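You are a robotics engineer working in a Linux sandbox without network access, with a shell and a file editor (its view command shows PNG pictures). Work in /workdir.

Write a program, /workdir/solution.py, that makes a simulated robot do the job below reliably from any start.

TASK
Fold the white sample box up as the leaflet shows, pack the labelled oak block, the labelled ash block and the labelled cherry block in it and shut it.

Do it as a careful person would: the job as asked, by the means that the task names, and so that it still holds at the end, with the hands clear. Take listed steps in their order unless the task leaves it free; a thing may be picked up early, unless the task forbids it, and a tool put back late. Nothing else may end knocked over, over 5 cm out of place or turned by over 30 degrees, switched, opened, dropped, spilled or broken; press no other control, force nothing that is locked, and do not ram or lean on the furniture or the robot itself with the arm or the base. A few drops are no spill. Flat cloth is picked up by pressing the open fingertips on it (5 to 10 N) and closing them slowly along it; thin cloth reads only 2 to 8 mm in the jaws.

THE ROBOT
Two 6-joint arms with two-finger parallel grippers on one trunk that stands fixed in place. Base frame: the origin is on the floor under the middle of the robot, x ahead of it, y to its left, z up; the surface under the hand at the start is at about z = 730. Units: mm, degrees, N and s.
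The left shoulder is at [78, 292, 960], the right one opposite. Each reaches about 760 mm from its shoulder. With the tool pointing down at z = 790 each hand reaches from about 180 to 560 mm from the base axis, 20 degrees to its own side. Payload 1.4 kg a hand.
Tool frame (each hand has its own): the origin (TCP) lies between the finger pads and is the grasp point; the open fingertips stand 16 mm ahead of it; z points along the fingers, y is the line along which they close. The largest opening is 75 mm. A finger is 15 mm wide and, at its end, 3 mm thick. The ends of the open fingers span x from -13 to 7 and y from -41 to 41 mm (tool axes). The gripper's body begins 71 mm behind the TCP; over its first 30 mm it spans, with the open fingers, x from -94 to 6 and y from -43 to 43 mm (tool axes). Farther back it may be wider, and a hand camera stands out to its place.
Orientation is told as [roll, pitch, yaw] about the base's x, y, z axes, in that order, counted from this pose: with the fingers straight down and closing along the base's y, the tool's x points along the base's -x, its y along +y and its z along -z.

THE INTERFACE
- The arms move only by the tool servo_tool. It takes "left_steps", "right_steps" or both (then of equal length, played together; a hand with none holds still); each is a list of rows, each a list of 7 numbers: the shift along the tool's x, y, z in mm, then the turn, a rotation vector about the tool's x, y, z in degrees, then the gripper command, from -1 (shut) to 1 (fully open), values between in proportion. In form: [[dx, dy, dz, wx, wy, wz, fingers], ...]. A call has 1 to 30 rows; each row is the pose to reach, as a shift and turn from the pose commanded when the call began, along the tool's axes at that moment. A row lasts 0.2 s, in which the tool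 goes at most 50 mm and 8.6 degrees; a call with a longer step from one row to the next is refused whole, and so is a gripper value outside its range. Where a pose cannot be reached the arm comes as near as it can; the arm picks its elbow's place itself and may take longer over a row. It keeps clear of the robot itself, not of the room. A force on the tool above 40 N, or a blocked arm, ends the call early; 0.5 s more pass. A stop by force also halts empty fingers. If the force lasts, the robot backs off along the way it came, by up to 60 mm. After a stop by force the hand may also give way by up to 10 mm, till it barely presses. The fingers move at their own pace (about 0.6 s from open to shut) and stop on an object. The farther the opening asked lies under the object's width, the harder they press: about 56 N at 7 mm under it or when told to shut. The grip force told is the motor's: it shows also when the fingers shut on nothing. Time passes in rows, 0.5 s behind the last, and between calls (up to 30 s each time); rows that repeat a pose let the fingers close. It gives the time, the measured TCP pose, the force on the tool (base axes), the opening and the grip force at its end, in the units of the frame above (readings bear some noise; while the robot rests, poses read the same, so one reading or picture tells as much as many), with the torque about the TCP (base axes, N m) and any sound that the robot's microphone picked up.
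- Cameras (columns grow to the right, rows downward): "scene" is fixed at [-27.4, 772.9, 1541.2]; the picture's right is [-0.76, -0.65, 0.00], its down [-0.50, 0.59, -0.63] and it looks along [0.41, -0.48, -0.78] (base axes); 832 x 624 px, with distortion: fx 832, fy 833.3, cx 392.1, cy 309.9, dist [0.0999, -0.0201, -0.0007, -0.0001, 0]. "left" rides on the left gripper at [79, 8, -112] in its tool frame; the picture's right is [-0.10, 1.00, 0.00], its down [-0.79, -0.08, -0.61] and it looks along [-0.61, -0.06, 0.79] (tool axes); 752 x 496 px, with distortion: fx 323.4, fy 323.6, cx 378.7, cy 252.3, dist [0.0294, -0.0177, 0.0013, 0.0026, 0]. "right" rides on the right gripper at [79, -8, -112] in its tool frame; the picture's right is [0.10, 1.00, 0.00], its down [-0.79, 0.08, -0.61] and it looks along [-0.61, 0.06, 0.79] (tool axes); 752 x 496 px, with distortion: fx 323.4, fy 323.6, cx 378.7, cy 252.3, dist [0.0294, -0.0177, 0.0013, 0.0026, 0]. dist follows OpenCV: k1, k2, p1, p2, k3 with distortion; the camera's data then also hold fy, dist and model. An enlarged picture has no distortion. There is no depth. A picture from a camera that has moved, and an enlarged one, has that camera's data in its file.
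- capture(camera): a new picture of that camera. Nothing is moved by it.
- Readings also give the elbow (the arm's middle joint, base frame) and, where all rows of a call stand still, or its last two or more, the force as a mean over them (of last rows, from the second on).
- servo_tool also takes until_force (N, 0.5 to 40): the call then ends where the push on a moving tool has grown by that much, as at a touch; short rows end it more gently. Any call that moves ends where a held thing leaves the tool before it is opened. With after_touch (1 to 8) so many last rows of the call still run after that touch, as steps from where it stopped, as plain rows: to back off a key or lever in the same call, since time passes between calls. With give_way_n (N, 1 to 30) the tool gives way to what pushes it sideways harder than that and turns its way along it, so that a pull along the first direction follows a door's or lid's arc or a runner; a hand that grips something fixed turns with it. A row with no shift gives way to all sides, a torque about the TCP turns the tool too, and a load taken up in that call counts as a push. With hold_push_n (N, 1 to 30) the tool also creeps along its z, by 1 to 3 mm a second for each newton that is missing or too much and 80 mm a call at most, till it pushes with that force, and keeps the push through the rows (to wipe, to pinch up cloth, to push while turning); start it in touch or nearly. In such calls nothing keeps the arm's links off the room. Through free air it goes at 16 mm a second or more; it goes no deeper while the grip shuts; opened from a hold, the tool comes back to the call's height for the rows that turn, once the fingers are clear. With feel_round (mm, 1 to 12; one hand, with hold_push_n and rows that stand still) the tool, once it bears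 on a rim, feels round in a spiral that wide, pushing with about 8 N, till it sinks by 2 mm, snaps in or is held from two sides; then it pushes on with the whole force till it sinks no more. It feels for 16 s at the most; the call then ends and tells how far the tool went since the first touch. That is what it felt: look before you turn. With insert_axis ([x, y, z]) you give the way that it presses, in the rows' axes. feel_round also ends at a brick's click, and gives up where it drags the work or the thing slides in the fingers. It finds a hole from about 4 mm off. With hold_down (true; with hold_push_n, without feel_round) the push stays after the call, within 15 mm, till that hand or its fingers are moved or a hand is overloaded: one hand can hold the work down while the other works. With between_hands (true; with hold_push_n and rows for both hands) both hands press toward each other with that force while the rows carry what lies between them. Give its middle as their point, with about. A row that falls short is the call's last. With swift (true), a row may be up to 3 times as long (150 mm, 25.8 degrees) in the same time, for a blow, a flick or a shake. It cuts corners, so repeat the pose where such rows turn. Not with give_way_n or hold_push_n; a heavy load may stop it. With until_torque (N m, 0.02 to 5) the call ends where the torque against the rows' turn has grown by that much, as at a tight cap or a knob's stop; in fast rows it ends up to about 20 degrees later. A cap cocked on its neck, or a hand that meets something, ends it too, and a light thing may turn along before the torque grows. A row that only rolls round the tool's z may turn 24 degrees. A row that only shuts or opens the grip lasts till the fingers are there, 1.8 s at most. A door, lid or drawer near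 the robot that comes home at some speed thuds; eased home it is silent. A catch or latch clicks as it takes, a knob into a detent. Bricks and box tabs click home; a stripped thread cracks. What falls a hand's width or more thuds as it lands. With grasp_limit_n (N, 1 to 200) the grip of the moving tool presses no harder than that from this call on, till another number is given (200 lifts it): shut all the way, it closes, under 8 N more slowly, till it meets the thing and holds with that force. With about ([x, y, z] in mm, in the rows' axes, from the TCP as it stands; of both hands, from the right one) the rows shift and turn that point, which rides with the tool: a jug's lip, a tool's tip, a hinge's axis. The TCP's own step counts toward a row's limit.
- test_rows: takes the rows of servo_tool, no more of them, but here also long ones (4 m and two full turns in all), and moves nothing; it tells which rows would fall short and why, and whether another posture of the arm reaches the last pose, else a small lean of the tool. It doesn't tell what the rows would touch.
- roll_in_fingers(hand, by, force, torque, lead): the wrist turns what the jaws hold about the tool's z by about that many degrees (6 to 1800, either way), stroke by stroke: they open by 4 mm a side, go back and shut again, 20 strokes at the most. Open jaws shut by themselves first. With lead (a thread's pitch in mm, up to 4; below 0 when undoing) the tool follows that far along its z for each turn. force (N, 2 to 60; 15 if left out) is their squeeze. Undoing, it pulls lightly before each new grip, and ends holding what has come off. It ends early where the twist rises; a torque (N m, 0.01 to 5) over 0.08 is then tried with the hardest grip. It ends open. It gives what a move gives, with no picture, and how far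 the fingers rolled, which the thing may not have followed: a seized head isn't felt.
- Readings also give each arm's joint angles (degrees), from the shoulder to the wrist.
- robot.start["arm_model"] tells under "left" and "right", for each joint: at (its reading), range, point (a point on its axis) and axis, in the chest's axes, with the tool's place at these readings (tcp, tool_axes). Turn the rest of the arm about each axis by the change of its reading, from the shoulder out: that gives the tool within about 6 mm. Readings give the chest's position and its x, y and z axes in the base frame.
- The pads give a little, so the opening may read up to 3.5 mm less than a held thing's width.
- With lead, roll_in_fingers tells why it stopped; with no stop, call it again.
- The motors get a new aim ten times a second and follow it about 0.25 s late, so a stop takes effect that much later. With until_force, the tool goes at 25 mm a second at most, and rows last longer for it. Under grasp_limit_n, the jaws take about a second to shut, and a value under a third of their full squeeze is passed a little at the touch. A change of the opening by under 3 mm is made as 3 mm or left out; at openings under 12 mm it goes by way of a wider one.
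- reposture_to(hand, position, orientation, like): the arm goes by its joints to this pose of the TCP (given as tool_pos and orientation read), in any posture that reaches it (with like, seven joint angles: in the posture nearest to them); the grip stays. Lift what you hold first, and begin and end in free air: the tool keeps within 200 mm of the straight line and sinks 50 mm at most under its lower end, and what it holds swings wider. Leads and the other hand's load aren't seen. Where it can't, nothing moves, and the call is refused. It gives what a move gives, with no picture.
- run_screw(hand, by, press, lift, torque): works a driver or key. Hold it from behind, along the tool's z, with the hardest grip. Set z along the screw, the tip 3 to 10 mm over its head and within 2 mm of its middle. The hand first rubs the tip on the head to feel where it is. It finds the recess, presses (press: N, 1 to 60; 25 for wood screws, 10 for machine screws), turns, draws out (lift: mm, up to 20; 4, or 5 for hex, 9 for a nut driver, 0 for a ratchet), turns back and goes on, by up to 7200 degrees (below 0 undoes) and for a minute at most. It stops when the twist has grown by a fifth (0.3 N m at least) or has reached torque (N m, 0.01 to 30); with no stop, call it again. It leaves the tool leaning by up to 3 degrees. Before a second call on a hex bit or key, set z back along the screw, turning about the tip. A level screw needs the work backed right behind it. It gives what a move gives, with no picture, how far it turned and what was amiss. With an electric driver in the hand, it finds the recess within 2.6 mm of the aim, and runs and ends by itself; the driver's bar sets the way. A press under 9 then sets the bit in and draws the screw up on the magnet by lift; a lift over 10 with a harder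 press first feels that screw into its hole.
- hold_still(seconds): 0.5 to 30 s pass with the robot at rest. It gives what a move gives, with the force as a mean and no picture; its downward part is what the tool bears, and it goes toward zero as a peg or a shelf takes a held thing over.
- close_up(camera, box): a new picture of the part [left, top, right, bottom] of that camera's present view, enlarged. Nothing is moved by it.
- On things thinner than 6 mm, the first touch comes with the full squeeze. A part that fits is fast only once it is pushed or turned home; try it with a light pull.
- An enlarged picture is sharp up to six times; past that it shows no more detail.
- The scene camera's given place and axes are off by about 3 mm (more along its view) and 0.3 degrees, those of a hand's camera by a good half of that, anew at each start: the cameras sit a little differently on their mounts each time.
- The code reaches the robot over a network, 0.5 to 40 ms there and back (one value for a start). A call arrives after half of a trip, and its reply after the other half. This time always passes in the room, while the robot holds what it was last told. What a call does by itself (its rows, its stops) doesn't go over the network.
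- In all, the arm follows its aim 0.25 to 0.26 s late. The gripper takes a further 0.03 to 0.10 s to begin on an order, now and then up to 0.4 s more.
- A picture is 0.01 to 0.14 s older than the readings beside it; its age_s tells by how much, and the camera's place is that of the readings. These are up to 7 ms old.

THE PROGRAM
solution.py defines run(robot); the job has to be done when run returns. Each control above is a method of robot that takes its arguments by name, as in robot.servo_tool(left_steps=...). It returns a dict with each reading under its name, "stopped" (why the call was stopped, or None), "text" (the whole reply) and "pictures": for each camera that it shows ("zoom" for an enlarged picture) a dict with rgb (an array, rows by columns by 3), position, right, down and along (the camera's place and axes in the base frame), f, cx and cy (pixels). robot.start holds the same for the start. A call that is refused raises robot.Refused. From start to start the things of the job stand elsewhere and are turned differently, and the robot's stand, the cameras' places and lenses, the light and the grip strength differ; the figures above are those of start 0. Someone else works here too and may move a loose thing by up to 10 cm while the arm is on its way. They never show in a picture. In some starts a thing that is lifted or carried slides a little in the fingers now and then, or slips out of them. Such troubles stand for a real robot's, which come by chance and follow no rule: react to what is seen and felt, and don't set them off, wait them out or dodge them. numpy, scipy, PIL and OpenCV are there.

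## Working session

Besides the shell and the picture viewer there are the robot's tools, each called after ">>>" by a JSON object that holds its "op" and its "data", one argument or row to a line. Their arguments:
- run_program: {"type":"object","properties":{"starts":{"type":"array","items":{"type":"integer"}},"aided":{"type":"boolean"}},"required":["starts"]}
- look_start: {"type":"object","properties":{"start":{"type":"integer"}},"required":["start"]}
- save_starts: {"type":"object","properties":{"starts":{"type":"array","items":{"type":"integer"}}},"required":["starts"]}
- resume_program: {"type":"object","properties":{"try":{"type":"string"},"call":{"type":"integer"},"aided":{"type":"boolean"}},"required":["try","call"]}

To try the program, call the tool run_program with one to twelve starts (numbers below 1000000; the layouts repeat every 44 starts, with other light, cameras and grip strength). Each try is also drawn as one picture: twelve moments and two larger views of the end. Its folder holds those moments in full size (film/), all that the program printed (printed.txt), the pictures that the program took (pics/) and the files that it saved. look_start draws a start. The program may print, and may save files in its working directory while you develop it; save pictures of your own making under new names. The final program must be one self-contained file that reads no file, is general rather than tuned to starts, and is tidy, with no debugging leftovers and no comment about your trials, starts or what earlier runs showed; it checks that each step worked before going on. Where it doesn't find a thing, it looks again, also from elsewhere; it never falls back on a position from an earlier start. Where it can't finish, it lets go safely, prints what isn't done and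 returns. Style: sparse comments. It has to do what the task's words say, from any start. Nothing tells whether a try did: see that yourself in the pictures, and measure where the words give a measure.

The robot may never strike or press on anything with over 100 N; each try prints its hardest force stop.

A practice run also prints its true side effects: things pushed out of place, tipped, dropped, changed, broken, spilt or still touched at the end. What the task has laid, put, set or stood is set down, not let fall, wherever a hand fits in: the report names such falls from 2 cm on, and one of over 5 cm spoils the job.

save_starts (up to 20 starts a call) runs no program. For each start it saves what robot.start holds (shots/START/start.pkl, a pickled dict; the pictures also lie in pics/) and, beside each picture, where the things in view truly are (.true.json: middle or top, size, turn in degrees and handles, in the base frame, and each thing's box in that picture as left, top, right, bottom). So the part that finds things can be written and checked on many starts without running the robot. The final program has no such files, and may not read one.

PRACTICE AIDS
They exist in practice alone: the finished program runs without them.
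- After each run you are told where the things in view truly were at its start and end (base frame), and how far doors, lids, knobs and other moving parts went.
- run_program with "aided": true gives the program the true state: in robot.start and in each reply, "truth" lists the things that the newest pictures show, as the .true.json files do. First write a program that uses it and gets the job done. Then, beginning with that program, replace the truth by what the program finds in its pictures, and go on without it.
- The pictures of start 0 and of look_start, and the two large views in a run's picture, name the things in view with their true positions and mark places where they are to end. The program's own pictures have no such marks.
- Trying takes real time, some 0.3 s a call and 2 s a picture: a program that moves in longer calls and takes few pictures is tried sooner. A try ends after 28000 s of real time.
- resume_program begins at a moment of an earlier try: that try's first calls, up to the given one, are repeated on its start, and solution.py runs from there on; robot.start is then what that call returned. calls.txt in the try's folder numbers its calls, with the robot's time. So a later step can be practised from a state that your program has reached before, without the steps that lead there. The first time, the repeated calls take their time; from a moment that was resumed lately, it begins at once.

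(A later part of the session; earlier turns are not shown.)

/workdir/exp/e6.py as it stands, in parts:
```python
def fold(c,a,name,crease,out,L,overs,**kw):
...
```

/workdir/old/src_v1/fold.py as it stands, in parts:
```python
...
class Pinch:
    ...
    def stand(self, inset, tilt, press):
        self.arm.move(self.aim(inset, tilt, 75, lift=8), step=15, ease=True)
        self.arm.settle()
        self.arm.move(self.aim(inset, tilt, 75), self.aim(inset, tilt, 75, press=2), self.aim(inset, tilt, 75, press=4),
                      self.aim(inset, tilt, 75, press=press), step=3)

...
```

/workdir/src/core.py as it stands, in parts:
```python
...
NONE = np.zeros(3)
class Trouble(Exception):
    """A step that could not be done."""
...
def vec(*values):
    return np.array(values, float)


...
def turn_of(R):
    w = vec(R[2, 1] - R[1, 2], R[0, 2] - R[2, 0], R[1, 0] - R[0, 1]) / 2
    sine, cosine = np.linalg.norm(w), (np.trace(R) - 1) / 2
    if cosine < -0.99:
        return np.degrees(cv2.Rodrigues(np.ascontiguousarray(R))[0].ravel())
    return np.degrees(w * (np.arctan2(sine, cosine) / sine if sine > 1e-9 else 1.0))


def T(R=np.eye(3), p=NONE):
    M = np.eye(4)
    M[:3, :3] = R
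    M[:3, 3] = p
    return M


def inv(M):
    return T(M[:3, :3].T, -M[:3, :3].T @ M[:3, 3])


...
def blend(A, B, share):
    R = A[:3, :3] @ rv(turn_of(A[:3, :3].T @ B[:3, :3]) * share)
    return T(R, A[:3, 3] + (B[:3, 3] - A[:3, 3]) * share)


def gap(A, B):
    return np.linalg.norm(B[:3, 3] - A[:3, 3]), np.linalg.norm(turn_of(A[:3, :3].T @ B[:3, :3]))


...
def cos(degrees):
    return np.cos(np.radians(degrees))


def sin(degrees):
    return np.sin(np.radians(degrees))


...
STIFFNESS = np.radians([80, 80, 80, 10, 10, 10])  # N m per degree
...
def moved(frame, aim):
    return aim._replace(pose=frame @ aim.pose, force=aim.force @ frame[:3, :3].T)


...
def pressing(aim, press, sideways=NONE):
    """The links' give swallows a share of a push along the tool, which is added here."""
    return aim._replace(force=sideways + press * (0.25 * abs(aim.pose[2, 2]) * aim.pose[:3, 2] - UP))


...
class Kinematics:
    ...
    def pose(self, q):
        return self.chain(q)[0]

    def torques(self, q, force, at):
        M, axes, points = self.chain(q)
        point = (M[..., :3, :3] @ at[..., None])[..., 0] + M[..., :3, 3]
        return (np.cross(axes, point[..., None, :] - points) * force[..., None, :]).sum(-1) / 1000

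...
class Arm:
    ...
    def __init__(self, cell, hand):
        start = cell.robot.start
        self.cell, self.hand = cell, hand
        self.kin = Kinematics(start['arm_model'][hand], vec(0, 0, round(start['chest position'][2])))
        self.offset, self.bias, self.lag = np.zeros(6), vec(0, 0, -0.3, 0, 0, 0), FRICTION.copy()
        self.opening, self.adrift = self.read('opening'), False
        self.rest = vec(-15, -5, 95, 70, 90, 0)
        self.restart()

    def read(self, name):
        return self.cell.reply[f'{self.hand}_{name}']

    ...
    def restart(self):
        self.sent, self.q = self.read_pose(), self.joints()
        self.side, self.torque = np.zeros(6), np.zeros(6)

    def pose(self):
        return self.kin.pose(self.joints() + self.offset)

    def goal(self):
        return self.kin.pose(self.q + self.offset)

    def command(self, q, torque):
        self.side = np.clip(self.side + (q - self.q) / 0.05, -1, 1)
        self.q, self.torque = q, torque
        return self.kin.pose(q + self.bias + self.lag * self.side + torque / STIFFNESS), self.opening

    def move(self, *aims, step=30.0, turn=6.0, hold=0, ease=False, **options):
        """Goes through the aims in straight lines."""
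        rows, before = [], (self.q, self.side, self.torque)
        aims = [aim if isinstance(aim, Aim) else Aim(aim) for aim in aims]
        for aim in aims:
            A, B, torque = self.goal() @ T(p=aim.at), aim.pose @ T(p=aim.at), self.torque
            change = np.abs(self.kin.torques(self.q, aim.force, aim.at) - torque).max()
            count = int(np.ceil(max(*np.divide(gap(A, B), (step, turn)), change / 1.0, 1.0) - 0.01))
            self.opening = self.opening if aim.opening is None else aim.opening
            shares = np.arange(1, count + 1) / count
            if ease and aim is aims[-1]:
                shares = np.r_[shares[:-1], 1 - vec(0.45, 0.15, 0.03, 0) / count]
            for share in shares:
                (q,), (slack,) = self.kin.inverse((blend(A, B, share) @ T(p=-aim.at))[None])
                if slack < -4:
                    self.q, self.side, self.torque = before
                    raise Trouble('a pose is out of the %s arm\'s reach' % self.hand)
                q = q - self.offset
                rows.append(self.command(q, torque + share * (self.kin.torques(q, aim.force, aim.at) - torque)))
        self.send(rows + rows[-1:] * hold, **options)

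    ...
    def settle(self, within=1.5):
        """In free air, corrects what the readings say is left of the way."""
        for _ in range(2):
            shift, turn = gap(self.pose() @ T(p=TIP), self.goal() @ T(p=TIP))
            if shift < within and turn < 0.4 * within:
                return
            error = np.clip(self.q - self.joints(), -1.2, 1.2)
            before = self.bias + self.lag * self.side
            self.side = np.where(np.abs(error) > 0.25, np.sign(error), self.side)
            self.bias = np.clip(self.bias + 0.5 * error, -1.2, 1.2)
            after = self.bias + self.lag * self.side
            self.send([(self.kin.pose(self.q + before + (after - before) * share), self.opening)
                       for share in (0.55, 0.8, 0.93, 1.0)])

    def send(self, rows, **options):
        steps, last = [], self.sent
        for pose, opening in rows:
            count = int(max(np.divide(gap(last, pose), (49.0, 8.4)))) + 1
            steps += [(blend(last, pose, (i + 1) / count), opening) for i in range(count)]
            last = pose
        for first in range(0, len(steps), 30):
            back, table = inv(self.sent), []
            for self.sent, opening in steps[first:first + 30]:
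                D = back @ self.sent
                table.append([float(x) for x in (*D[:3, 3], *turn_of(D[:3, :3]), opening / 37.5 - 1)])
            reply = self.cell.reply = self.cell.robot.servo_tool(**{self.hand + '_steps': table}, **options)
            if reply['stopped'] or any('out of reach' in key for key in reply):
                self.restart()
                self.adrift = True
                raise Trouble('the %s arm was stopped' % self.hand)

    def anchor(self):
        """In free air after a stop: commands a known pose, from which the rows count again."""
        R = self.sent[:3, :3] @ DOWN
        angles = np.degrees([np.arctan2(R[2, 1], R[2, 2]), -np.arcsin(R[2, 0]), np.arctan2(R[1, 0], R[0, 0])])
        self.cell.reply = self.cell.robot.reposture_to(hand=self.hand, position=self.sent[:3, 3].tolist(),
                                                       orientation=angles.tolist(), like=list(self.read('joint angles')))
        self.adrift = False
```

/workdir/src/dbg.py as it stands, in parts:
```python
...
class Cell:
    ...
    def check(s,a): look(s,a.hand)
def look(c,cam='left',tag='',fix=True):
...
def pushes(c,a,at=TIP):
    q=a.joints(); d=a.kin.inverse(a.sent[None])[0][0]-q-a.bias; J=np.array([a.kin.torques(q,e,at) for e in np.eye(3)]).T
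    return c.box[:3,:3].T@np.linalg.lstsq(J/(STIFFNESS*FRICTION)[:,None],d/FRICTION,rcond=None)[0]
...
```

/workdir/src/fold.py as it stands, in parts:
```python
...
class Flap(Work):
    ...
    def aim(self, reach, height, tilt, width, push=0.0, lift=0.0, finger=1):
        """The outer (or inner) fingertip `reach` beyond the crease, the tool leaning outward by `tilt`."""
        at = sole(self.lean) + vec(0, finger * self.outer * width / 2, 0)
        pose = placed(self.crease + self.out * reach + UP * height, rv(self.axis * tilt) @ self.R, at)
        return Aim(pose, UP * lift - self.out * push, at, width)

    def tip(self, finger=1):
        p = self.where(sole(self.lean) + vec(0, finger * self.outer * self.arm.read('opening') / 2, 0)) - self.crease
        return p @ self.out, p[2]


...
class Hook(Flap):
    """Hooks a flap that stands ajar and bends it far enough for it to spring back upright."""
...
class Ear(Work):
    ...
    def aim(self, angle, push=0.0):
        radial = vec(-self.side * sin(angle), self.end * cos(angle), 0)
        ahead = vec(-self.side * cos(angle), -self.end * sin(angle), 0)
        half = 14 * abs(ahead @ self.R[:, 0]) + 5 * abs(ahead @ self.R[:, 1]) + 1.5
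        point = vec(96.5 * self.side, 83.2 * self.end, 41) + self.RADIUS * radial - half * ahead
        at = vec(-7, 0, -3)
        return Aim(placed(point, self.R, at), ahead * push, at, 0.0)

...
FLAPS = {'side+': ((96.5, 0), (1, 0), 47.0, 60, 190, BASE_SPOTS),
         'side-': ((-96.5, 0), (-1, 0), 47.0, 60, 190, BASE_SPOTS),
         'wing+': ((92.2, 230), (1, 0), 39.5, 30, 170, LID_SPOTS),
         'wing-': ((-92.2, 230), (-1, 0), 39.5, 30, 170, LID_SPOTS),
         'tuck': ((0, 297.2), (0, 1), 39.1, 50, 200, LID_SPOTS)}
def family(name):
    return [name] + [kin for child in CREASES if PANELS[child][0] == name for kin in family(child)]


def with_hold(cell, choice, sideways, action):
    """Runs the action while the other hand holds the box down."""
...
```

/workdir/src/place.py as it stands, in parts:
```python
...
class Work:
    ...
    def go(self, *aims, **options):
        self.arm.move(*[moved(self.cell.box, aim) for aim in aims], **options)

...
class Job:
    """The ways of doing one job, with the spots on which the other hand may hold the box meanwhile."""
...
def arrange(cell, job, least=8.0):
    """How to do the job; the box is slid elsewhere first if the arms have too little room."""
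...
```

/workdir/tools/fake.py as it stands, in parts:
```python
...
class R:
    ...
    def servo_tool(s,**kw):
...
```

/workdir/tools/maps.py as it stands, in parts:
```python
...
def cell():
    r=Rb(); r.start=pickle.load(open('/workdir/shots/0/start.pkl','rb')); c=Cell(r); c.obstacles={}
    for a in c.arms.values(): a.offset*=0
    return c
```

```bash
cd /workdir && cat src/place.py src/fold.py
```

```text
# ---------------------------------------------------------------- placing and holding the box

Choice = namedtuple('Choice', 'score work hold')
HOLD_WIDTH, LONGEST_LEAD = 30.0, 118.0


class Work:
    """One way for one hand to do a job on the box. Its aims are in box axes."""
    cost = 0.0

    def __init__(self, cell, arm):
        self.cell, self.arm = cell, arm

    def go(self, *aims, **options):
        self.arm.move(*[moved(self.cell.box, aim) for aim in aims], **options)

    def come(self, aim):
        bring(self.cell, self.arm, moved(self.cell.box, aim))

    def stand(self, aim, press, sideways=NONE):
        self.go(lifted(aim, 8), step=15, ease=True)
        self.arm.settle()
        self.go(lifted(aim, 0), *(pressing(aim, n) for n in (2, 4, 8) if n < press), pressing(aim, press, sideways), step=3)

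    def step_off(self, aim, height):
        self.go(pressing(aim, 3), lifted(aim, 4), lifted(aim, height), step=15)

    def where(self, at):
        return apply(inv(self.cell.box) @ self.arm.pose(), at)


def footholds(spots, opening, leans=(-15, 0, 15, 25, 35, 42)):
    return [Aim(placed((*spot, CARD), leaning(heading, lean), sole(lean)), NONE, sole(lean), opening)
            for spot in spots for heading in range(-180, 180, 15) for lean in leans]


def capped(margin):
    return np.minimum(margin, 25) + 0.05 * margin


class Job:
    """The ways of doing one job, with the spots on which the other hand may hold the box meanwhile."""

    def __init__(self, cell, works, moving=(), sweep=(), spots=(), press=18.0):
        self.cell, self.works, self.press = cell, works, press
        self.outlines = {arm: stacked([aim for work in works if work.arm is arm for aim in work.outline()])
                         for arm in {work.arm for work in works}}
        self.still = card_points(cell.angles, [name for name in PANELS if name not in moving])
        self.swept = np.concatenate([self.still] + [card_points({**cell.angles, **angles}, moving) for angles in sweep])
        self.holds = footholds(spots, HOLD_WIDTH)
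        if self.holds:
            self.stack = stacked([pressing(hold, 1.0) for hold in self.holds])

    def rate_works(self, box):
        rated = []
        for arm, outline in self.outlines.items():
            works = [work for work in self.works if work.arm is arm]
            aims = moved(box, outline)
            margin, led, _ = loaded(self.cell, arm, aims)
            centres = balls(arm, aims.pose, aims.opening)
            margin = margin.reshape(len(works), -1).min(1)
            for work, m, own, ahead in zip(works, margin, np.split(centres, len(works)), np.split(led, len(works))):
                if m > 0:
                    m = min(m, 3 * apart(own, apply(box, self.still)).min() + 10)
                rated.append((capped(m) - work.cost, work, own))
        return sorted(rated, key=lambda item: -item[0])

    def rate_holds(self, box, arm):
        aims = moved(box, self.stack._replace(force=self.stack.force * self.press))
        near = np.flatnonzero(arm.kin.inverse(aims.pose)[1] > 0)
        aims = Aim(*(column[near] for column in aims))
        press = self.press * np.minimum(1, LONGEST_LEAD / loaded(self.cell, arm, aims)[2])
        margin, led, _ = loaded(self.cell, arm, aims._replace(force=aims.force * press[:, None] / self.press))
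        cost = 5 * np.arccos(-aims.pose[:, 2, 2].clip(-1, 1)) + 0.5 * (self.press - press)
        good = np.flatnonzero(margin > 0)
        centres = balls(arm, aims.pose[good], HOLD_WIDTH)
        return near[good], margin[good], cost[good], press[good], centres, led[good]

    def rate(self, box, enough=-99.0):
        best, holds = Choice(enough, None, None), {}
        for score, work, own in self.rate_works(box)[:16]:
            if score <= best.score:
                break
            if not self.holds:
                return Choice(score, work, None)
            other = self.cell.other(work.arm)
            if other not in holds:
                holds[other] = self.rate_holds(box, other)
            index, margin, cost, press, centres, led = holds[other]
            if not len(index):
                continue
            points, radii = own.reshape(-1, 3), np.tile(RADII, len(own))
            margin = np.minimum(margin, apart(centres, points, radii) - 8)
            for i in np.argsort(cost - capped(margin))[:60]:
                if min(score, capped(margin[i]) - cost[i]) <= best.score:
                    break
                m = min(margin[i], 2 * apart(centres[i:i + 1], apply(box, self.swept))[0],
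                        apart(led[i:i + 1], points, radii)[0] - 4)
                if min(score, capped(m) - cost[i]) > best.score:
                    best = Choice(min(score, capped(m) - cost[i]), work, self.holds[index[i]]._replace(force=-UP * press[i]))
        return best


def fits(cell, box, points):
    """By how much the box at that place clears the leaflet and the board, and stays on the table."""
    points = apply(box, points)
    margins = [outside(apply(inv(frame), points), low, high).min() for frame, low, high in cell.obstacles.values()]
    return min(margins + [apply(box, (0, 50, 0))[0] - cell.table_edge - 50])


def better_place(cell, job, least):
    """The nearest place for the box where the job has room to spare."""
    points = card_points(cell.angles, above=-9)[:-1:3]
    here = vec(*cell.box[:2, 3], yaw_of(cell.box))
    grid = np.array([(x, y, yaw) for x in range(330, 520, 15) for y in range(0, 300, 25) for yaw in range(-36, 37, 9)], float)
    grid = grid[np.argsort(np.linalg.norm((grid - here) * (1, 0.6, 2.2), axis=1))]
    best, tried = (least, None), []
    for place in grid:
        box = flat_pose(*place)
        margin = fits(cell, box, points)
        if margin < 12 or any(np.abs((place - p) / (16, 26, 10)).max() < 1 and s < -25 for p, s in tried):
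            continue
        if min(fits(cell, blend(cell.box, box, share), points) for share in (0.33, 0.67)) < min(6, fits(cell, cell.box, points) - 3):
            continue
        score = job.rate(box).score
        tried.append((place, score))
        score = min(score, 1.3 * margin)
        if score > best[0]:
            best = (score, box)
        if best[1] is not None and best[0] > 21 - len(tried) / 12 or len(tried) > 200:
            break
    print('   searched', len(tried), round(best[0]), best[1] is not None and (best[1][:2, 3], round(yaw_of(best[1]))))  #D
    return best[1]


def drag(cell, goal):
    """Slides the box to the goal under two fingertips."""
    holds, press = footholds([(0, 0), (0, 40), (0, -30)], 70, (0, 15, 25, 35)), 8.0
    stack, card = stacked([pressing(hold, press) for hold in holds]), card_points(cell.angles)
    options = []
    for arm in cell.arms.values():
        margin = np.min([loaded(cell, arm, moved(box, stack))[0] for box in (cell.box, goal)], 0)
        for i in np.argsort(-capped(margin) - 20 * np.abs(stack.pose[:, 2, 2]))[:40]:
            clear = apart(balls(arm, cell.box @ stack.pose[i:i + 1], 70), apply(cell.box, card))[0]
            options.append((capped(min(margin[i], 2 * clear)) + 20 * abs(stack.pose[i, 2, 2]) - 20, arm, holds[i]))
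    score, arm, hold = max(options, key=lambda option: option[0])
    if score < -3:
        raise Trouble('the box is out of reach')
    hand = Work(cell, arm)
    park(cell, cell.other(arm))
    hand.come(lifted(hold, 30))
    hand.stand(hold, press)
    start = cell.box
    way = goal[:3, 3] - start[:3, 3]
    cell.box = blend(start, goal, 1.12)
    hand.go(pressing(hold, press, 0.35 * press * way / max(np.linalg.norm(way), 6) @ cell.box[:3, :3]), step=12, turn=3, hold=1)
    hand.step_off(hold, 60)
    cell.box = goal
    return arm


def arrange(cell, job, least=8.0):
    """How to do the job; the box is slid elsewhere first if the arms have too little room."""
    for _ in range(4):
        choice = job.rate(cell.box)
        if choice.score >= least:
            break
        goal = better_place(cell, job, choice.score + 3)
        if goal is None:
            break
        cell.check(drag(cell, goal))
    else:
        choice = job.rate(cell.box)
    if choice.score < -4:
        raise Trouble('the arms have no room at the box')
    tell(cell, choice)  #D
    return choice

# ---------------------------------------------------------------- folding

class Flap(Work):
    """Jaws across a crease whose flap lies on the table, the outer pad on the flap."""

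    def __init__(self, cell, arm, crease, out, length, shift, flip, lean):
        super().__init__(cell, arm)
        self.out, self.length, self.lean, self.radius = vec(*out, 0), length, lean, length - 13
        self.axis = np.cross(UP, self.out)
        self.crease = vec(*crease, 0) + shift * self.axis
        self.R = leaning(np.degrees(np.arctan2(out[1], out[0])) + 90 * flip, lean)
        self.outer = np.sign(self.out @ self.R[:, 1])
        self.cost = abs(lean) / 3 + abs(shift) / 25

    def aim(self, reach, height, tilt, width, push=0.0, lift=0.0, finger=1):
        """The outer (or inner) fingertip `reach` beyond the crease, the tool leaning outward by `tilt`."""
        at = sole(self.lean) + vec(0, finger * self.outer * width / 2, 0)
        pose = placed(self.crease + self.out * reach + UP * height, rv(self.axis * tilt) @ self.R, at)
        return Aim(pose, UP * lift - self.out * push, at, width)

    def tip(self, finger=1):
        p = self.where(sole(self.lean) + vec(0, finger * self.outer * self.arm.read('opening') / 2, 0)) - self.crease
        return p @ self.out, p[2]


class Pinch(Flap):
    """Squeezes the flap's edge against the inner finger's foothold and tips it up, so that it stays ajar."""
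    PRESS, SQUEEZE = 19.0, 13.0

    def straddle(self, inset, tilt, width, press=0.0, opening=None):
        aim = self.aim(-inset, CARD, -tilt, width, finger=-1)
        return pressing(aim._replace(opening=width if opening is None else opening), press)

    def outline(self):
        inset = 68 - self.length
        return [self.straddle(inset, -4, 75, self.PRESS), self.straddle(inset, 14, 68, self.PRESS),
                lifted(self.straddle(inset, 0, 75), 30)]

    def run(self, level):
        L, press, inset = self.length, self.PRESS, 68 - self.length
        self.come(self.outline()[-1])
        self.stand(self.straddle(inset, level, 75), press)
        self.go(self.straddle(inset, level, 69, press, 0), hold=4, grasp_limit_n=self.SQUEEZE)
        width, tilt = self.arm.read('opening'), level
        print('   shut', width, self.arm.read('grasp_force'), np.round(self.tip(), 1), np.round(self.tip(-1), 1))  #D
        caught = width > L + 11 and self.arm.read('grasp_force') > 5
        if caught:
            inset, aims = width - L, []
            for tilt in np.arange(-3, 14, 2):
                width = inset * cos(tilt + 3) + np.sqrt(L ** 2 - (inset * sin(tilt + 3)) ** 2)
                aims.append(self.straddle(inset, tilt, width, press, 0))
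            self.go(*aims)
            print('   top', self.arm.read('opening'), self.arm.read('grasp_force'), np.round(self.tip(), 1)); look(self.cell, self.arm.hand, fix=False)  #D
        self.go(self.straddle(inset, tilt, width, 12, 0), lifted(self.straddle(inset, tilt, width, 0, 0), 2))
        self.go(lifted(self.straddle(inset + 4, tilt, 75), 6), lifted(self.straddle(inset - 4, 0, 75), 30))
        return caught


class Hook(Flap):
    """Hooks a flap that stands ajar and bends it far enough for it to spring back upright."""
    PUSH = 6.0

    def behind(self, angle, moment=0.0):
        r = self.radius
        return self.aim(r * cos(angle) + 1.5 * sin(angle), 1.5 + r * sin(angle) - 1.5 * cos(angle), 5, 30,
                        moment / r * sin(angle), moment / r * cos(angle))

    def outline(self):
        L = self.length
        return [self.aim(L + 9, 30, 6, 60), self.aim(L + 9, 0, 6, 60, 0, -4), self.behind(90), self.behind(150)]

    def run(self, ajar, over, moment):
        L, push = self.length, self.PUSH
        self.stand(self.aim(L + 9, 0, 6, 60), 4)
        self.go(*(self.aim(reach, 0, 6, 60, force, -2) for reach, force in ((L + 9, 0), (L, 2), (L, push))), step=4)
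        print('   edge', np.round(self.tip(), 1))  #D
        aims = []
        for a in np.linspace(0, 1, 8)[1:] ** 1.5 * (55 - ajar) + ajar:
            below = L * sin(ajar) + (a - ajar) * 0.1
            aims.append(self.aim(L * cos(a) + 1.5 * sin(a), L * sin(a) - below, 6, 60, min(push, 1.2 * moment / L / sin(a))))
        self.go(*aims)
        print('   55', np.round(self.tip(), 1), pushes(self.cell, self.arm, aims[-1].at)); look(self.cell, self.arm.hand, fix=False)  #D
        last, angle = 55, 0
        for goal in (100, over, over):
            if self.tip()[0] < -L or last == 55 and self.tip()[0] < 0:
                break
            self.go(*[self.behind(a, moment) for a in np.linspace(last, goal, 6)[1:]])
            reach, height = self.tip()
            angle, last = np.degrees(np.arctan2(height - 1.5, reach)) + 2.5, goal
            print('   at', goal, round(angle), round(np.hypot(reach, height)), round(moment), pushes(self.cell, self.arm, self.behind(goal).at)); look(self.cell, self.arm.hand, fix=False)  #D
            if goal == over and angle > over - 5:
                break
            moment += np.clip(np.radians(goal - angle) * self.radius ** 2 * (0.15 + 0.5 * cos(angle) ** 2), -50, 80)
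        self.go(*[self.behind(a, m) for a, m in zip(np.linspace(last, min(last, 80), 5)[1:], moment * vec(0.5, 0.2, 0, 0))],
                self.aim(22, self.radius, 5, 30))
        self.go(self.aim(22, 75, 5, 30), step=15)


class Ear(Work):
    """Shut fingertips push an ear round the end of its side wall."""
    RADIUS, PUSH = 44.0, 1.1

    def __init__(self, cell, arm, side, end, heading):
        super().__init__(cell, arm)
        self.side, self.end, self.R = side, end, leaning(heading, 0)

    def aim(self, angle, push=0.0):
        radial = vec(-self.side * sin(angle), self.end * cos(angle), 0)
        ahead = vec(-self.side * cos(angle), -self.end * sin(angle), 0)
        half = 14 * abs(ahead @ self.R[:, 0]) + 5 * abs(ahead @ self.R[:, 1]) + 1.5
        point = vec(96.5 * self.side, 83.2 * self.end, 41) + self.RADIUS * radial - half * ahead
        at = vec(-7, 0, -3)
        return Aim(placed(point, self.R, at), ahead * push, at, 0.0)

    def outline(self):
        return [lifted(self.aim(-25), 45)] + [self.aim(a) for a in (-25, 45, 100, 155)]

    def run(self, over):
        self.go(self.aim(-25), step=15)
        self.go(*[self.aim(a, self.PUSH * (a > 0)) for a in np.linspace(-10, over, 14)], hold=1)
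        show(self.cell, self.arm, 'ear', self.aim(0).at); look(self.cell, self.arm.hand, fix=False)  #D
        self.go(*[self.aim(a) for a in np.linspace(over, 70, 6)[1:]], lifted(self.aim(70), 45), step=15)


BASE_SPOTS = [(u, v) for u in (-25, 0, 25) for v in (-45, 0, 45)]
LID_SPOTS = [(u, v) for u in (-35, 0, 35) for v in (160, 200)]
# name: the crease's middle, the way out, the flap's width, the room along it, the crease's moment (N mm), footholds
FLAPS = {'side+': ((96.5, 0), (1, 0), 47.0, 60, 190, BASE_SPOTS),
         'side-': ((-96.5, 0), (-1, 0), 47.0, 60, 190, BASE_SPOTS),
         'wing+': ((92.2, 230), (1, 0), 39.5, 30, 170, LID_SPOTS),
         'wing-': ((-92.2, 230), (-1, 0), 39.5, 30, 170, LID_SPOTS),
         'tuck': ((0, 297.2), (0, 1), 39.1, 50, 200, LID_SPOTS)}


def family(name):
    return [name] + [kin for child in CREASES if PANELS[child][0] == name for kin in family(child)]


def with_hold(cell, choice, sideways, action):
    """Runs the action while the other hand holds the box down."""
    holder = Work(cell, cell.other(choice.work.arm))
    choice.work.come(choice.work.outline()[0])
    holder.arm.opening = choice.hold.opening
    travel(cell, holder.arm, cell.box @ lifted(choice.hold, 25).pose)
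    holder.stand(choice.hold, -choice.hold.force[2], sideways)
    action()
    holder.step_off(choice.hold, 30)


def fold_flap(cell, name, over):
    crease, out, length, span, moment, spots = FLAPS[name]

    def ways(kind, leans):
        return [kind(cell, arm, crease, out, length, shift, flip, lean) for arm in cell.arms.values()
                for shift in np.linspace(-span, span, 5) for flip in (1, -1) for lean in leans]
    hooking = Job(cell, ways(Hook, (0, -10, 10)), family(name), [{name: a} for a in (60, 100, 150)], spots)
    for attempt in range(5):
        if cell.angles[name] > 70:
            return
        if cell.angles[name] < 3.5:
            pinching = Job(cell, ways(Pinch, (0,)), family(name))
            pinch = arrange(cell, Both(pinching, hooking)).work
            pinch.run(-5 - attempt)
            cell.check(pinch.arm)
        if cell.angles[name] >= 3.5:
            choice = arrange(cell, hooking, 3.0)
            with_hold(cell, choice, 2.5 * vec(*out, 0), lambda: choice.work.run(cell.angles[name], over, moment))
            cell.check(choice.work.arm)


class Both:
    """A job that is to be done where the next one has room too."""

    def __init__(self, first, second):
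        self.first, self.second = first, second

    def rate(self, box):
        choice = self.first.rate(box)
        return choice if choice.score < -10 else choice._replace(score=min(choice.score, self.second.rate(box).score))


def fold_ear(cell, side, end, over=160):
    name = ('front' if end < 0 else 'back') + ' ear' + ('+' if side > 0 else '-')
    works = [Ear(cell, arm, side, end, heading) for arm in cell.arms.values() for heading in range(-180, 180, 20)]
    job = Job(cell, works, [name, name[:0] + 'side' + name[-1]], [{name: a} for a in (0, 60, 100, 150)],
              [(0, 0), (-60, -165), (0, -165), (60, -165), (0, 180)], 10.0)
    choice = arrange(cell, job)
    with_hold(cell, choice, NONE, lambda: choice.work.run(over))
    cell.check(choice.work.arm)
```

```bash
cd /workdir && cat src/dbg.py exp/e12.py tools/mk.sh tools/pr.sh tools/last.sh tools/fake.py
```

```text
# ---------------------------------------------------------------- dev harness
import pickle, glob, os
np.set_printoptions(suppress=True,linewidth=170,precision=1)
OFF={'left':np.array([0.36,-0.28,0.77,-1.22,0.29,0.64]),'right':np.array([-1.17,1.29,-0.38,1.31,-1.01,2.7])}
NAMES={'front wall':'front','wall top':'top','inner wall':'inner','back wall':'back','lid':'lid','lid flap':'tuck'}
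for w,t in(('left','-'),('right','+')): NAMES.update({w+' side':'side'+t,w+' front ear':'front ear'+t,w+' back ear':'back ear'+t,w+' lid wing':'wing'+t})
class Spy:
    def __init__(s,robot):
        s.r=robot; s.start=robot.start; s.Refused=robot.Refused; s.log=[]; s.truth={}; s.cell=None; s.note(s.start)
    def note(s,r):
        for t in r.get('truth') or []: s.truth[t['name'].replace('white sample box ','')]=t
    def __getattr__(s,name):
        def call(**kw):
            r=getattr(s.r,name)(**kw); s.note(r)
            d={k:v for k,v in r.items() if k not in('pictures','text')}; d['kind']=name+' '+kw.get('camera','')
            d['arms']={h:{k:np.copy(v) for k,v in vars(a).items() if k in('offset','bias','lag','opening','sent','q','side','torque')} for h,a in s.cell.arms.items()}
            d['box']=s.cell.box.copy(); d['angles']=dict(s.cell.angles); s.log.append(d)
            extra=[k for k in r if not k.startswith(('left_','right_','chest','time','text','pictures','stopped','truth','stops','left joints','right joints','taken'))]
            if r.get('stopped') or extra: print('  !!',len(s.log),r.get('stopped'),{k:r[k] for k in extra})
            return r
        return call
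class Cell:
    def __init__(s,robot,resume=None):
        s.robot=robot; robot.cell=s; s.reply=robot.start; s.box=flat_pose(336.2,246,-6.5); s.angles={n:0. for n in CREASES}; s.table_edge=150; s.obstacles={'leaflet':(flat_pose(555,285,-4)@T(rv([0,38,0])),vec(0,-200,-20),vec(200,200,330)),'board':(flat_pose(441,-117,71),vec(-70,-125,-9),vec(70,125,30))}
        if 'arm_model' not in robot.start or resume:
            st=pickle.load(open('/workdir/shots/0/start.pkl','rb')); robot.start={**st,**{k:v for k,v in robot.start.items() if k!='pictures'}}; s.reply=robot.start
        s.arms={h:Arm(s,h) for h in('left','right')}
        for h,a in s.arms.items(): a.offset=OFF[h].copy()
        if resume:
            L=pickle.load(open(f'/workdir/runs/{resume}/log.pkl','rb')); k=int(np.argmin([abs(d['time']-robot.start['time']) for d in L]))
            robot.log=L[:k+1]; print('resumed at',k+1,L[k]['time'],robot.start['time']); s.box=L[k]['box']; s.angles=dict(L[k]['angles'])
            for h,a in s.arms.items():
                for n,v in L[k]['arms'][h].items(): setattr(a,n,v if v.ndim else float(v))
    def other(s,a): return s.arms['left' if a.hand=='right' else 'right']
    def card(s): return apply(s.box,card_points(s.angles))
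    def check(s,a): look(s,a.hand)
def look(c,cam='left',tag='',fix=True):
    if cam=='scene': c.robot.capture(camera='scene')
    elif isinstance(cam,str): c.robot.capture(camera=cam)
    else:
        P,half=cam; k=c.robot.start['pictures']['scene']; d=apply(c.box,P)-k['position']; z=d@k['along']
        x=k['f']*(d@k['right'])/z+k['cx']; y=k['f']*(d@k['down'])/z+k['cy']; h=k['f']*half/z
        c.robot.close_up(camera='scene',box=[int(max(0,x-h*4/3)),int(max(0,y-h)),int(min(832,x+h*4/3)),int(min(624,y+h))])
    now={t['name'].replace('white sample box ',''):t for t in c.robot.log[-1].get('truth') or []}; b=now.get('white sample box')
    short=lambda n:n.replace('right ','+').replace('left ','-').replace(' wall','').replace('lid wing','wing').replace('front ear','fe').replace('back ear','be')
    print(len(c.robot.log),tag,' '.join(f"{short(n)}={t['now']:.0f}" for n,t in now.items() if 'now' in t and abs(t['now'])>0.4),(b['centre'],b['yaw'],b['tilt']) if b else '')
    c.angles.update({short(n) if 0 else NAMES[n]:t['now'] for n,t in now.items() if n in NAMES})
    if b and fix: c.box=flat_pose(*b['centre'][:2],b['yaw'])
def show(c,a,tag='',at=TIP):
    I=inv(c.box); p=apply(I@a.pose(),at); g=apply(I@a.goal(),at)
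    print(len(c.robot.log),tag,a.hand[0],'at',p,'err',p-g,'F',-I[:3,:3]@a.read('force'),'g',a.read('opening'),a.read('grasp_force'))
def tell(c,ch):
    w,h=ch.work,ch.hold; print('score',round(ch.score),type(w).__name__,w.arm.hand,getattr(w,'crease',''),w.R[:,0].round(1),*(('hold',apply(h.pose,h.at),h.pose[:3,2],h.force[2].round()) if h else ()))
def pushes(c,a,at=TIP):
    q=a.joints(); d=a.kin.inverse(a.sent[None])[0][0]-q-a.bias; J=np.array([a.kin.torques(q,e,at) for e in np.eye(3)]).T
    return c.box[:3,:3].T@np.linalg.lstsq(J/(STIFFNESS*FRICTION)[:,None],d/FRICTION,rcond=None)[0]
RESUME=None
def run(robot):
    spy=Spy(robot)
    c=Cell(spy,RESUME)
    try: main(c)
    except Trouble as e: print('TROUBLE',e); look(c,'scene')
    finally: pickle.dump(spy.log,open('log.pkl','wb'))
def main(c):
    fold_flap(c,'side+',155); fold_flap(c,'side-',155)
    for side,end in ((1,1),(-1,1),(1,-1),(-1,-1)): fold_ear(c,side,end)
    for a in c.arms.values(): park(c,a)
    look(c,((0,0,20),170))
#!/bin/bash
cat src/core.py src/model.py src/plan.py src/place.py src/fold.py src/dbg.py "$@" > solution.py; python3 -m py_compile solution.py
#!/bin/bash
# printed.txt of the newest run, without the part that the tool's reply showed
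f=$(ls -d runs/* | tail -1)/printed.txt; n=$(wc -c <$f); [ $n -gt 2000 ] && head -c $((n-1950)) $f
#!/bin/bash
# last.sh cols width [sed selection] : montage of the newest run's pictures
d=${RUN:-$(ls -d runs/* | tail -1)}; rm -f view/a.jpg
python3 tools/mont.py view/a.jpg $1 $2 $(ls $d/pics/*.png | grep -v /000_ | sort -V | sed -n "${3:-p}")
# dry run of solution.py with an ideal robot (no contact): python3 tools/fake.py [start]
import sys,pickle,numpy as np,time
G={}; exec(open('/workdir/solution.py').read(),G)
st=pickle.load(open(f'/workdir/shots/{sys.argv[1] if len(sys.argv)>1 else 0}/start.pkl','rb'))
class R:
    Refused=RuntimeError
    def __init__(s):
        s.start=st; s.r={k:v for k,v in st.items() if k not in('pictures','arm_model')}; s.n=0
        s.kin={h:G['Kinematics'](st['arm_model'][h],np.array([0,0,960.])) for h in('left','right')}
        s.M={h:s.kin[h].pose(np.array(st[h+'_joint angles'])[G['JOINTS']]) for h in s.kin}
    def servo_tool(s,**kw):
        s.n+=1
        for h in s.kin:
            rows=kw.get(h+'_steps')
            if rows:
                r=rows[-1]; s.M[h]=s.M[h]@G['T'](G['rv'](r[3:6]),r[:3]); q=s.kin[h].inverse(s.M[h][None])[0][0]
                q=s.cell.arms[h].q if hasattr(s,'cell') else q; s.r[h+'_joint angles']=list(np.insert(q,2,0)); s.r[h+'_opening']=(r[6]+1)*37.5; n=len(rows)
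        s.r['time']+=0.5+0.2*n
        return dict(s.r)
    def __getattr__(s,n): return lambda **kw: {**s.r,'pictures':{}}
C=G['Cell']; i0=C.__init__
def init(c,*a,**k): i0(c,*a,**k); R.cell=c
C.__init__=init
def wrap_(cls,f):
    r=G[cls].run
    def run(w,*a): x=r(w,*a); f(w); return x
    G[cls].run=run
def nm(w): return [n for n,f in G['FLAPS'].items() if np.allclose(f[1],w.out[:2]) and abs(f[2]-w.length)<.01][0]
wrap_('Pinch',lambda w:w.cell.angles.update({nm(w):6.})); wrap_('Hook',lambda w:w.cell.angles.update({nm(w):85.}))
wrap_('Ear',lambda w:w.cell.angles.update({('front' if w.end<0 else 'back')+' ear'+('+' if w.side>0 else '-'):88.}))
import os; os.chdir('/tmp'); t=time.time(); r=R(); G['RESUME']=None; G['run'](r); print('calls',r.n,'time',round(r.r['time']),'cpu',round(time.time()-t,1))
```

>>> {"op": "run_program", "data": {
  "starts": [0],
  "aided": true
}}

```text
start 0: the program ran to its end; ended at 160 s after 83 calls; force stops 0; side effects: none; picture: runs/026_start0/film.png
truly, at the start (base frame, mm): white sample box middle [336.0, 246.0, 731.0], turned -7.0 degrees; labelled oak block middle [517.0, -143.0, 751.0], turned 71.0 degrees; white sample box inside top [336.0, 248.0, 733.0], turned -7.0 degrees; labelled ash block middle [441.0, -117.0, 751.0], turned 71.0 degrees; labelled cherry block middle [366.0, -90.0, 751.0], turned 71.0 degrees; order board middle [441.0, -117.0, 736.0], turned 71.0 degrees; white sample box inner wall middle [317.0, 82.0, 731.0], turned to 0.0 degrees (shut 90.0, open 0.0); white sample box front wall middle [324.0, 136.0, 731.0], turned to -0.0 degrees (shut 90.0, open 0.0); white sample box wall top middle [320.0, 109.0, 731.0], turned to -0.0 degrees (shut 90.0, open 0.0); white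 sample box left front ear middle [204.0, 148.0, 731.0], turned to -0.0 degrees (shut 90.0, open 0.0); white sample box left side middle [216.0, 260.0, 731.0], turned to 0.0 degrees (shut 90.0, open 0.0); white sample box right front ear middle [443.0, 121.0, 731.0], turned to -0.0 degrees (shut 90.0, open 0.0); white sample box right side middle [456.0, 232.0, 731.0], turned to 0.0 degrees (shut 90.0, open 0.0); white sample box back wall middle [349.0, 356.0, 731.0], turned to -0.0 degrees (shut 90.0, open 0.0); white sample box left back ear middle [229.0, 369.0, 731.0], turned to 0.0 degrees (shut 90.0, open 0.0); white sample box right back ear middle [469.0, 342.0, 731.0], turned to 0.0 degrees (shut 90.0, open 0.0)
truly, at the end (base frame, mm): white sample box middle [331.0, 217.0, 732.0], turned -6.0 degrees; labelled oak block middle [517.0, -143.0, 751.0], turned 71.0 degrees; white sample box inside top [331.0, 219.0, 733.0], turned -6.0 degrees; labelled ash block middle [441.0, -117.0, 751.0], turned 71.0 degrees; labelled cherry block middle [366.0, -90.0, 751.0], turned 71.0 degrees; white sample box front wall middle [318.0, 107.0, 732.0], turned to 0.0 degrees (shut 90.0, open 0.0); white sample box right side middle [451.0, 203.0, 732.0], turned to 0.0 degrees (shut 90.0, open 0.0); white sample box wall top middle [315.0, 80.0, 732.0], turned to 0.0 degrees (shut 90.0, open 0.0); white sample box right front ear middle [438.0, 92.0, 732.0], turned to 0.1 degrees (shut 90.0, open 0.0); white sample box inner wall middle [312.0, 53.0, 732.0], turned to 0.0 degrees (shut 90.0, open 0.0); white sample box back wall middle [343.0, 327.0, 732.0], turned to 0.0 degrees (shut 90.0, open 0.0); white sample box left side middle [211.0, 231.0, 732.0], turned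 to 0.0 degrees (shut 90.0, open 0.0); white sample box left front ear middle [198.0, 119.0, 732.0], turned to 0.0 degrees (shut 90.0, open 0.0); white sample box right back ear middle [463.0, 313.0, 732.0], turned to 0.1 degrees (shut 90.0, open 0.0); white sample box left back ear middle [224.0, 340.0, 732.0], turned to 0.0 degrees (shut 90.0, open 0.0); white sample box lid middle [355.0, 432.0, 731.0], turned to -0.0 degrees (shut 90.0, open 0.0)
truly, parts that move: white sample box inner wall turns from 90 (shut) to 0 (open) degrees: 0 at the start, 0 to 0 on the way, 0 at the end; white sample box front wall turns from 90 (shut) to 0 (open) degrees: -0 at the start, -0 to 0.1 on the way, 0 at the end; white sample box wall top turns from 90 (shut) to 0 (open) degrees: -0 at the start, -0 to -0 on the way, 0 at the end; white sample box left front ear turns from 90 (shut) to 0 (open) degrees: -0 at the start, -0 to 0.1 on the way, 0 at the end; white sample box left side turns from 90 (shut) to 0 (open) degrees: 0 at the start, 0 to 0 on the way, 0 at the end; white sample box right front ear turns from 90 (shut) to 0 (open) degrees: -0 at the start, -0 to 0.1 on the way, 0.1 at the end; white sample box right side turns from 90 (shut) to 0 (open) degrees: 0 at the start, 0 to 0.3 on the way, 0 at the end; white sample box back wall turns from 90 (shut) to 0 (open) degrees: -0 at the start, -0 to -0 on the way, 0 at the end
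score 24 Pinch left [96.5  0.   0. ] [-0. -1.  0.]
   shut 57.7 9.1 [50.5 -4. ] [-7.2 -1.5]
9   ([315.0, 252.0, 732.0], -8.0, 0)
score 24 Pinch left [96.5  0.   0. ] [-0. -1.  0.]
   shut 52.2 15.1 [50.2 -4.2] [-1.9 -1.6]
16   ([285.0, 261.0, 732.0], -11.0, 0)
score 24 Pinch left [96.5  0.   0. ] [-0. -1.  0.]
   shut 47.3 1.6 [51.5 -3.8] [ 4.2 -1.3]
23   ([255.0, 270.0, 732.0], -14.0, 0)
score 9 Pinch left [96.5  0.   0. ] [-0. -1.  0.]
   shut 45.4 0.1 [49.9 -3.8] [ 4.6 -0.7]
32   ([226.0, 280.0, 732.0], -16.0, 0)
   searched 1 22 (array([330., 275.]), -18)
41   ([317.0, 269.0, 731.0], -15.0, 0)
score 22 Pinch left [96.5  0.   0. ] [-0. -1.  0.]
   shut 45.2 0.0 [55.2 -4.1] [10.1 -1.3]
50   ([289.0, 279.0, 732.0], -17.0, 0)
   searched 55 15 (array([330., 200.]), 36)
59   ([319.0, 225.0, 732.0], -10.0, 0)
   searched 54 15 (array([330., 200.]), 36)
67   ([321.0, 223.0, 732.0], -9.0, 0)
   searched 54 15 (array([330., 200.]), 36)
75   ([331.0, 217.0, 732.0], -6.0, 0)
   searched 54 15 (array([330., 200.]), 36)
82   ([331.0, 217.0, 732.0], -6.0, 0)
TROUBLE the arms have no room at the box
83   ([331.0, 217.0, 732.0], -6.0, 0)
```

View /workdir/start0/pics/000_scene.png

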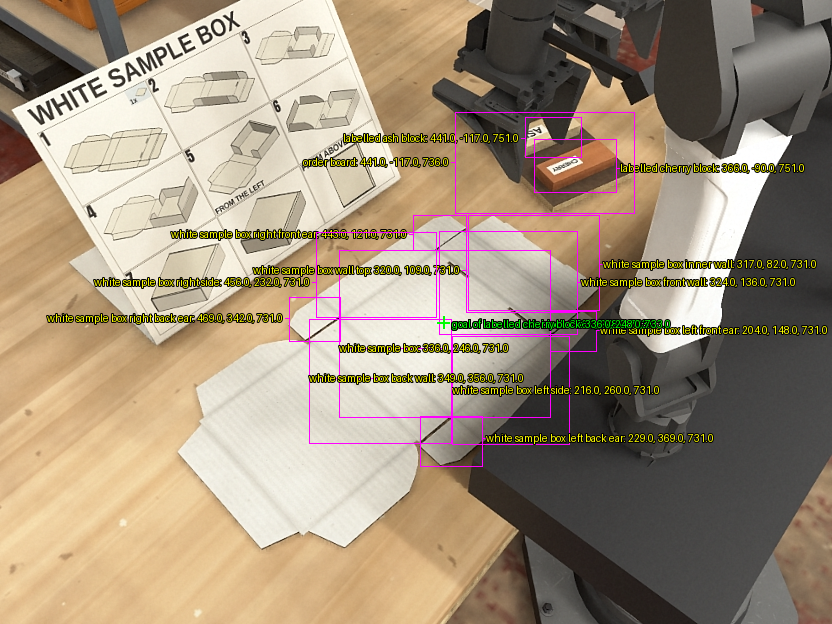

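```bash
cd /workdir
python3 - <<'E'
import re
s=open('src/core.py').read()
s=s.replace("""        self.rest = vec(-15, -5, 95, 70, 90, 0)
""","""        self.rest, self.brace = vec(-15, -5, 95, 70, 90, 0), None
""")
s=s.replace("""        self.side, self.torque = np.zeros(6), np.zeros(6)
""","""        self.side, self.torque, self.force = np.zeros(6), np.zeros(6), NONE
""")
s=s.replace("""        return self.kin.pose(q + self.bias + self.lag * self.side + torque / STIFFNESS), self.opening
""","""        row = {self: (self.kin.pose(q + self.bias + self.lag * self.side + torque / STIFFNESS), self.opening)}
        if self.brace:
            arm, hold = self.brace
            row.update(arm.command(arm.q, arm.kin.torques(arm.q, hold.force - self.force * (0.65, 0.65, 0), hold.at)))
        return row
""")
s=s.replace("""            A, B, torque = self.goal() @ T(p=aim.at), aim.pose @ T(p=aim.at), self.torque
""","""            A, B, torque, force = self.goal() @ T(p=aim.at), aim.pose @ T(p=aim.at), self.torque, self.force
""")
s=s.replace("""                q = q - self.offset
                rows""","""                q, self.force = q - self.offset, force + share * (aim.force - force)
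                rows""")
s=s.replace("""            self.send([(self.kin.pose(self.q + before + (after - before) * share), self.opening)
""","""            self.send([{self: (self.kin.pose(self.q + before + (after - before) * share), self.opening)}
""")
a=s.index("    def send(self"); b=s.index("    def anchor")
s=s[:a]+'''    def send(self, rows, **options):
        """Each row tells the pose to command and the opening, for this arm and for one that braces it."""
        steps, last = [], {arm: arm.sent for arm in rows[0]}
        for row in rows:
            count = int(max(max(np.divide(gap(last[arm], row[arm][0]), (49.0, 8.4))) for arm in row)) + 1
            steps += [{arm: (blend(last[arm], pose, (i + 1) / count), opening) for arm, (pose, opening) in row.items()}
                      for i in range(count)]
            last = {arm: row[arm][0] for arm in row}
        for first in range(0, len(steps), 30):
            tables = {}
            for arm in last:
                back, table = inv(arm.sent), tables.setdefault(arm.hand + '_steps', [])
                for arm.sent, opening in (step[arm] for step in steps[first:first + 30]):
                    D = back @ arm.sent
                    table.append([float(x) for x in (*D[:3, 3], *turn_of(D[:3, :3]), opening / 37.5 - 1)])
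            reply = self.cell.reply = self.cell.robot.servo_tool(**tables, **options)
            if reply['stopped'] or any('out of reach' in key for key in reply):
                for arm in last:
                    arm.restart()
                    arm.adrift = True
                raise Trouble('the %s arm was stopped' % self.hand)

'''+s[b:]
open('src/core.py','w').write(s)
s=open('src/fold.py').read()
s=s.replace("""    holder.stand(choice.hold, -choice.hold.force[2], sideways)
    action()
""","""    holder.stand(choice.hold, -choice.hold.force[2], sideways)
    choice.work.arm.brace = holder.arm, moved(cell.box, pressing(choice.hold, -choice.hold.force[2], sideways))
    try:
        action()
    finally:
        choice.work.arm.brace = None
""")
open('src/fold.py','w').write(s)
s=open('src/dbg.py').read()
s=s.replace("'side','torque')}","'side','torque','force')}")
open('src/dbg.py','w').write(s)
E
cat > exp/e13.py <<'E'
def lift(w,push,tilt,upto,n,moment=190):
    c=w.cell; L=w.length
    w.stand(w.aim(L+9,0,tilt,60),4)
    w.go(*(w.aim(r,0,tilt,60,f,-3) for r,f in((L+9,0),(L,2),(L,push))),step=4)
    print('   edge',np.round(w.tip(),1),pushes(c,w.arm,w.aim(0,0,0,60).at))
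    aims=[]
    for a in np.linspace(0,1,n+1)[1:]**1.3*upto:
        P=min(push,1.3*moment/L/sin(a)); up=max(0,(moment/L-P*sin(a))/cos(a))
        aims.append(w.aim(L*cos(a),L*sin(a),tilt,60,P,up))
    w.go(*aims)
    print('   top',np.round(w.tip(),1),pushes(c,w.arm,aims[-1].at)); look(c,w.arm.hand,f'P{push} tilt{tilt} n{n}',fix=False)
    r,h=w.tip()
    w.go(w.aim(r,h,tilt,60),w.aim(L+20,h,tilt,60),w.aim(L+20,40,tilt,60))
def main(c):
    for name,push,tilt,upto,n in(('side+',12,6,14,3),('side+',9,6,14,3),('side+',12,15,14,3),('side+',12,6,40,6),('side-',12,6,40,6)):
        crease,out,length,span,moment,spots=FLAPS[name]
        job=Job(c,[Hook(c,arm,crease,out,length,shift,flip,lean) for arm in c.arms.values() for shift in np.linspace(-span,span,5) for flip in(1,-1) for lean in(0,-10,10)],family(name),[{name:a} for a in(60,100,150)],spots)
        ch=arrange(c,job,3.)
        with_hold(c,ch,NONE,lambda:lift(ch.work,push,tilt,upto,n))
        c.check(ch.work.arm)
E
tools/mk.sh exp/e13.py && python3 tools/fake.py | tail -22
```

```text
   edge [47.  0.] [-8.9  0.6 -2.5]
   top [45.6 11.4] [-9.5  0.6  2.9]
21 P9 tilt6 n3  
24   
score 24 Hook left [96.5 60.   0. ] [-0. -1.  0.] hold [-25. -45.   3.] [ 0.   0.4 -0.9] -18.0
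   edge [47.  0.] [-11.8   0.6  -2.7]
   top [45.6 11.4] [-12.4   0.6   2. ]
33 P12 tilt15 n3  
36   
score 24 Hook left [96.5 60.   0. ] [-0. -1.  0.] hold [-25. -45.   3.] [ 0.   0.4 -0.9] -18.0
   edge [47.  0.] [-11.8   0.3  -1.7]
   top [36.  30.2] [-8.7  0.4  1.5]
45 P12 tilt6 n6  
48   
   searched 5 22 (array([360., 250.]), -9)
56   
score 22 Hook left [-96.5  60.    0. ] [-0. -1.  0.] hold [ 25. -45.   3.] [ 0.1  0.6 -0.8] -15.0
   edge [47.  0.] [11.7 -0.2 -4.3]
   top [36.  30.2] [7.9 0.7 3.2]
65 P12 tilt6 n6  
68   
calls 57 time 130 cpu 1.6
```

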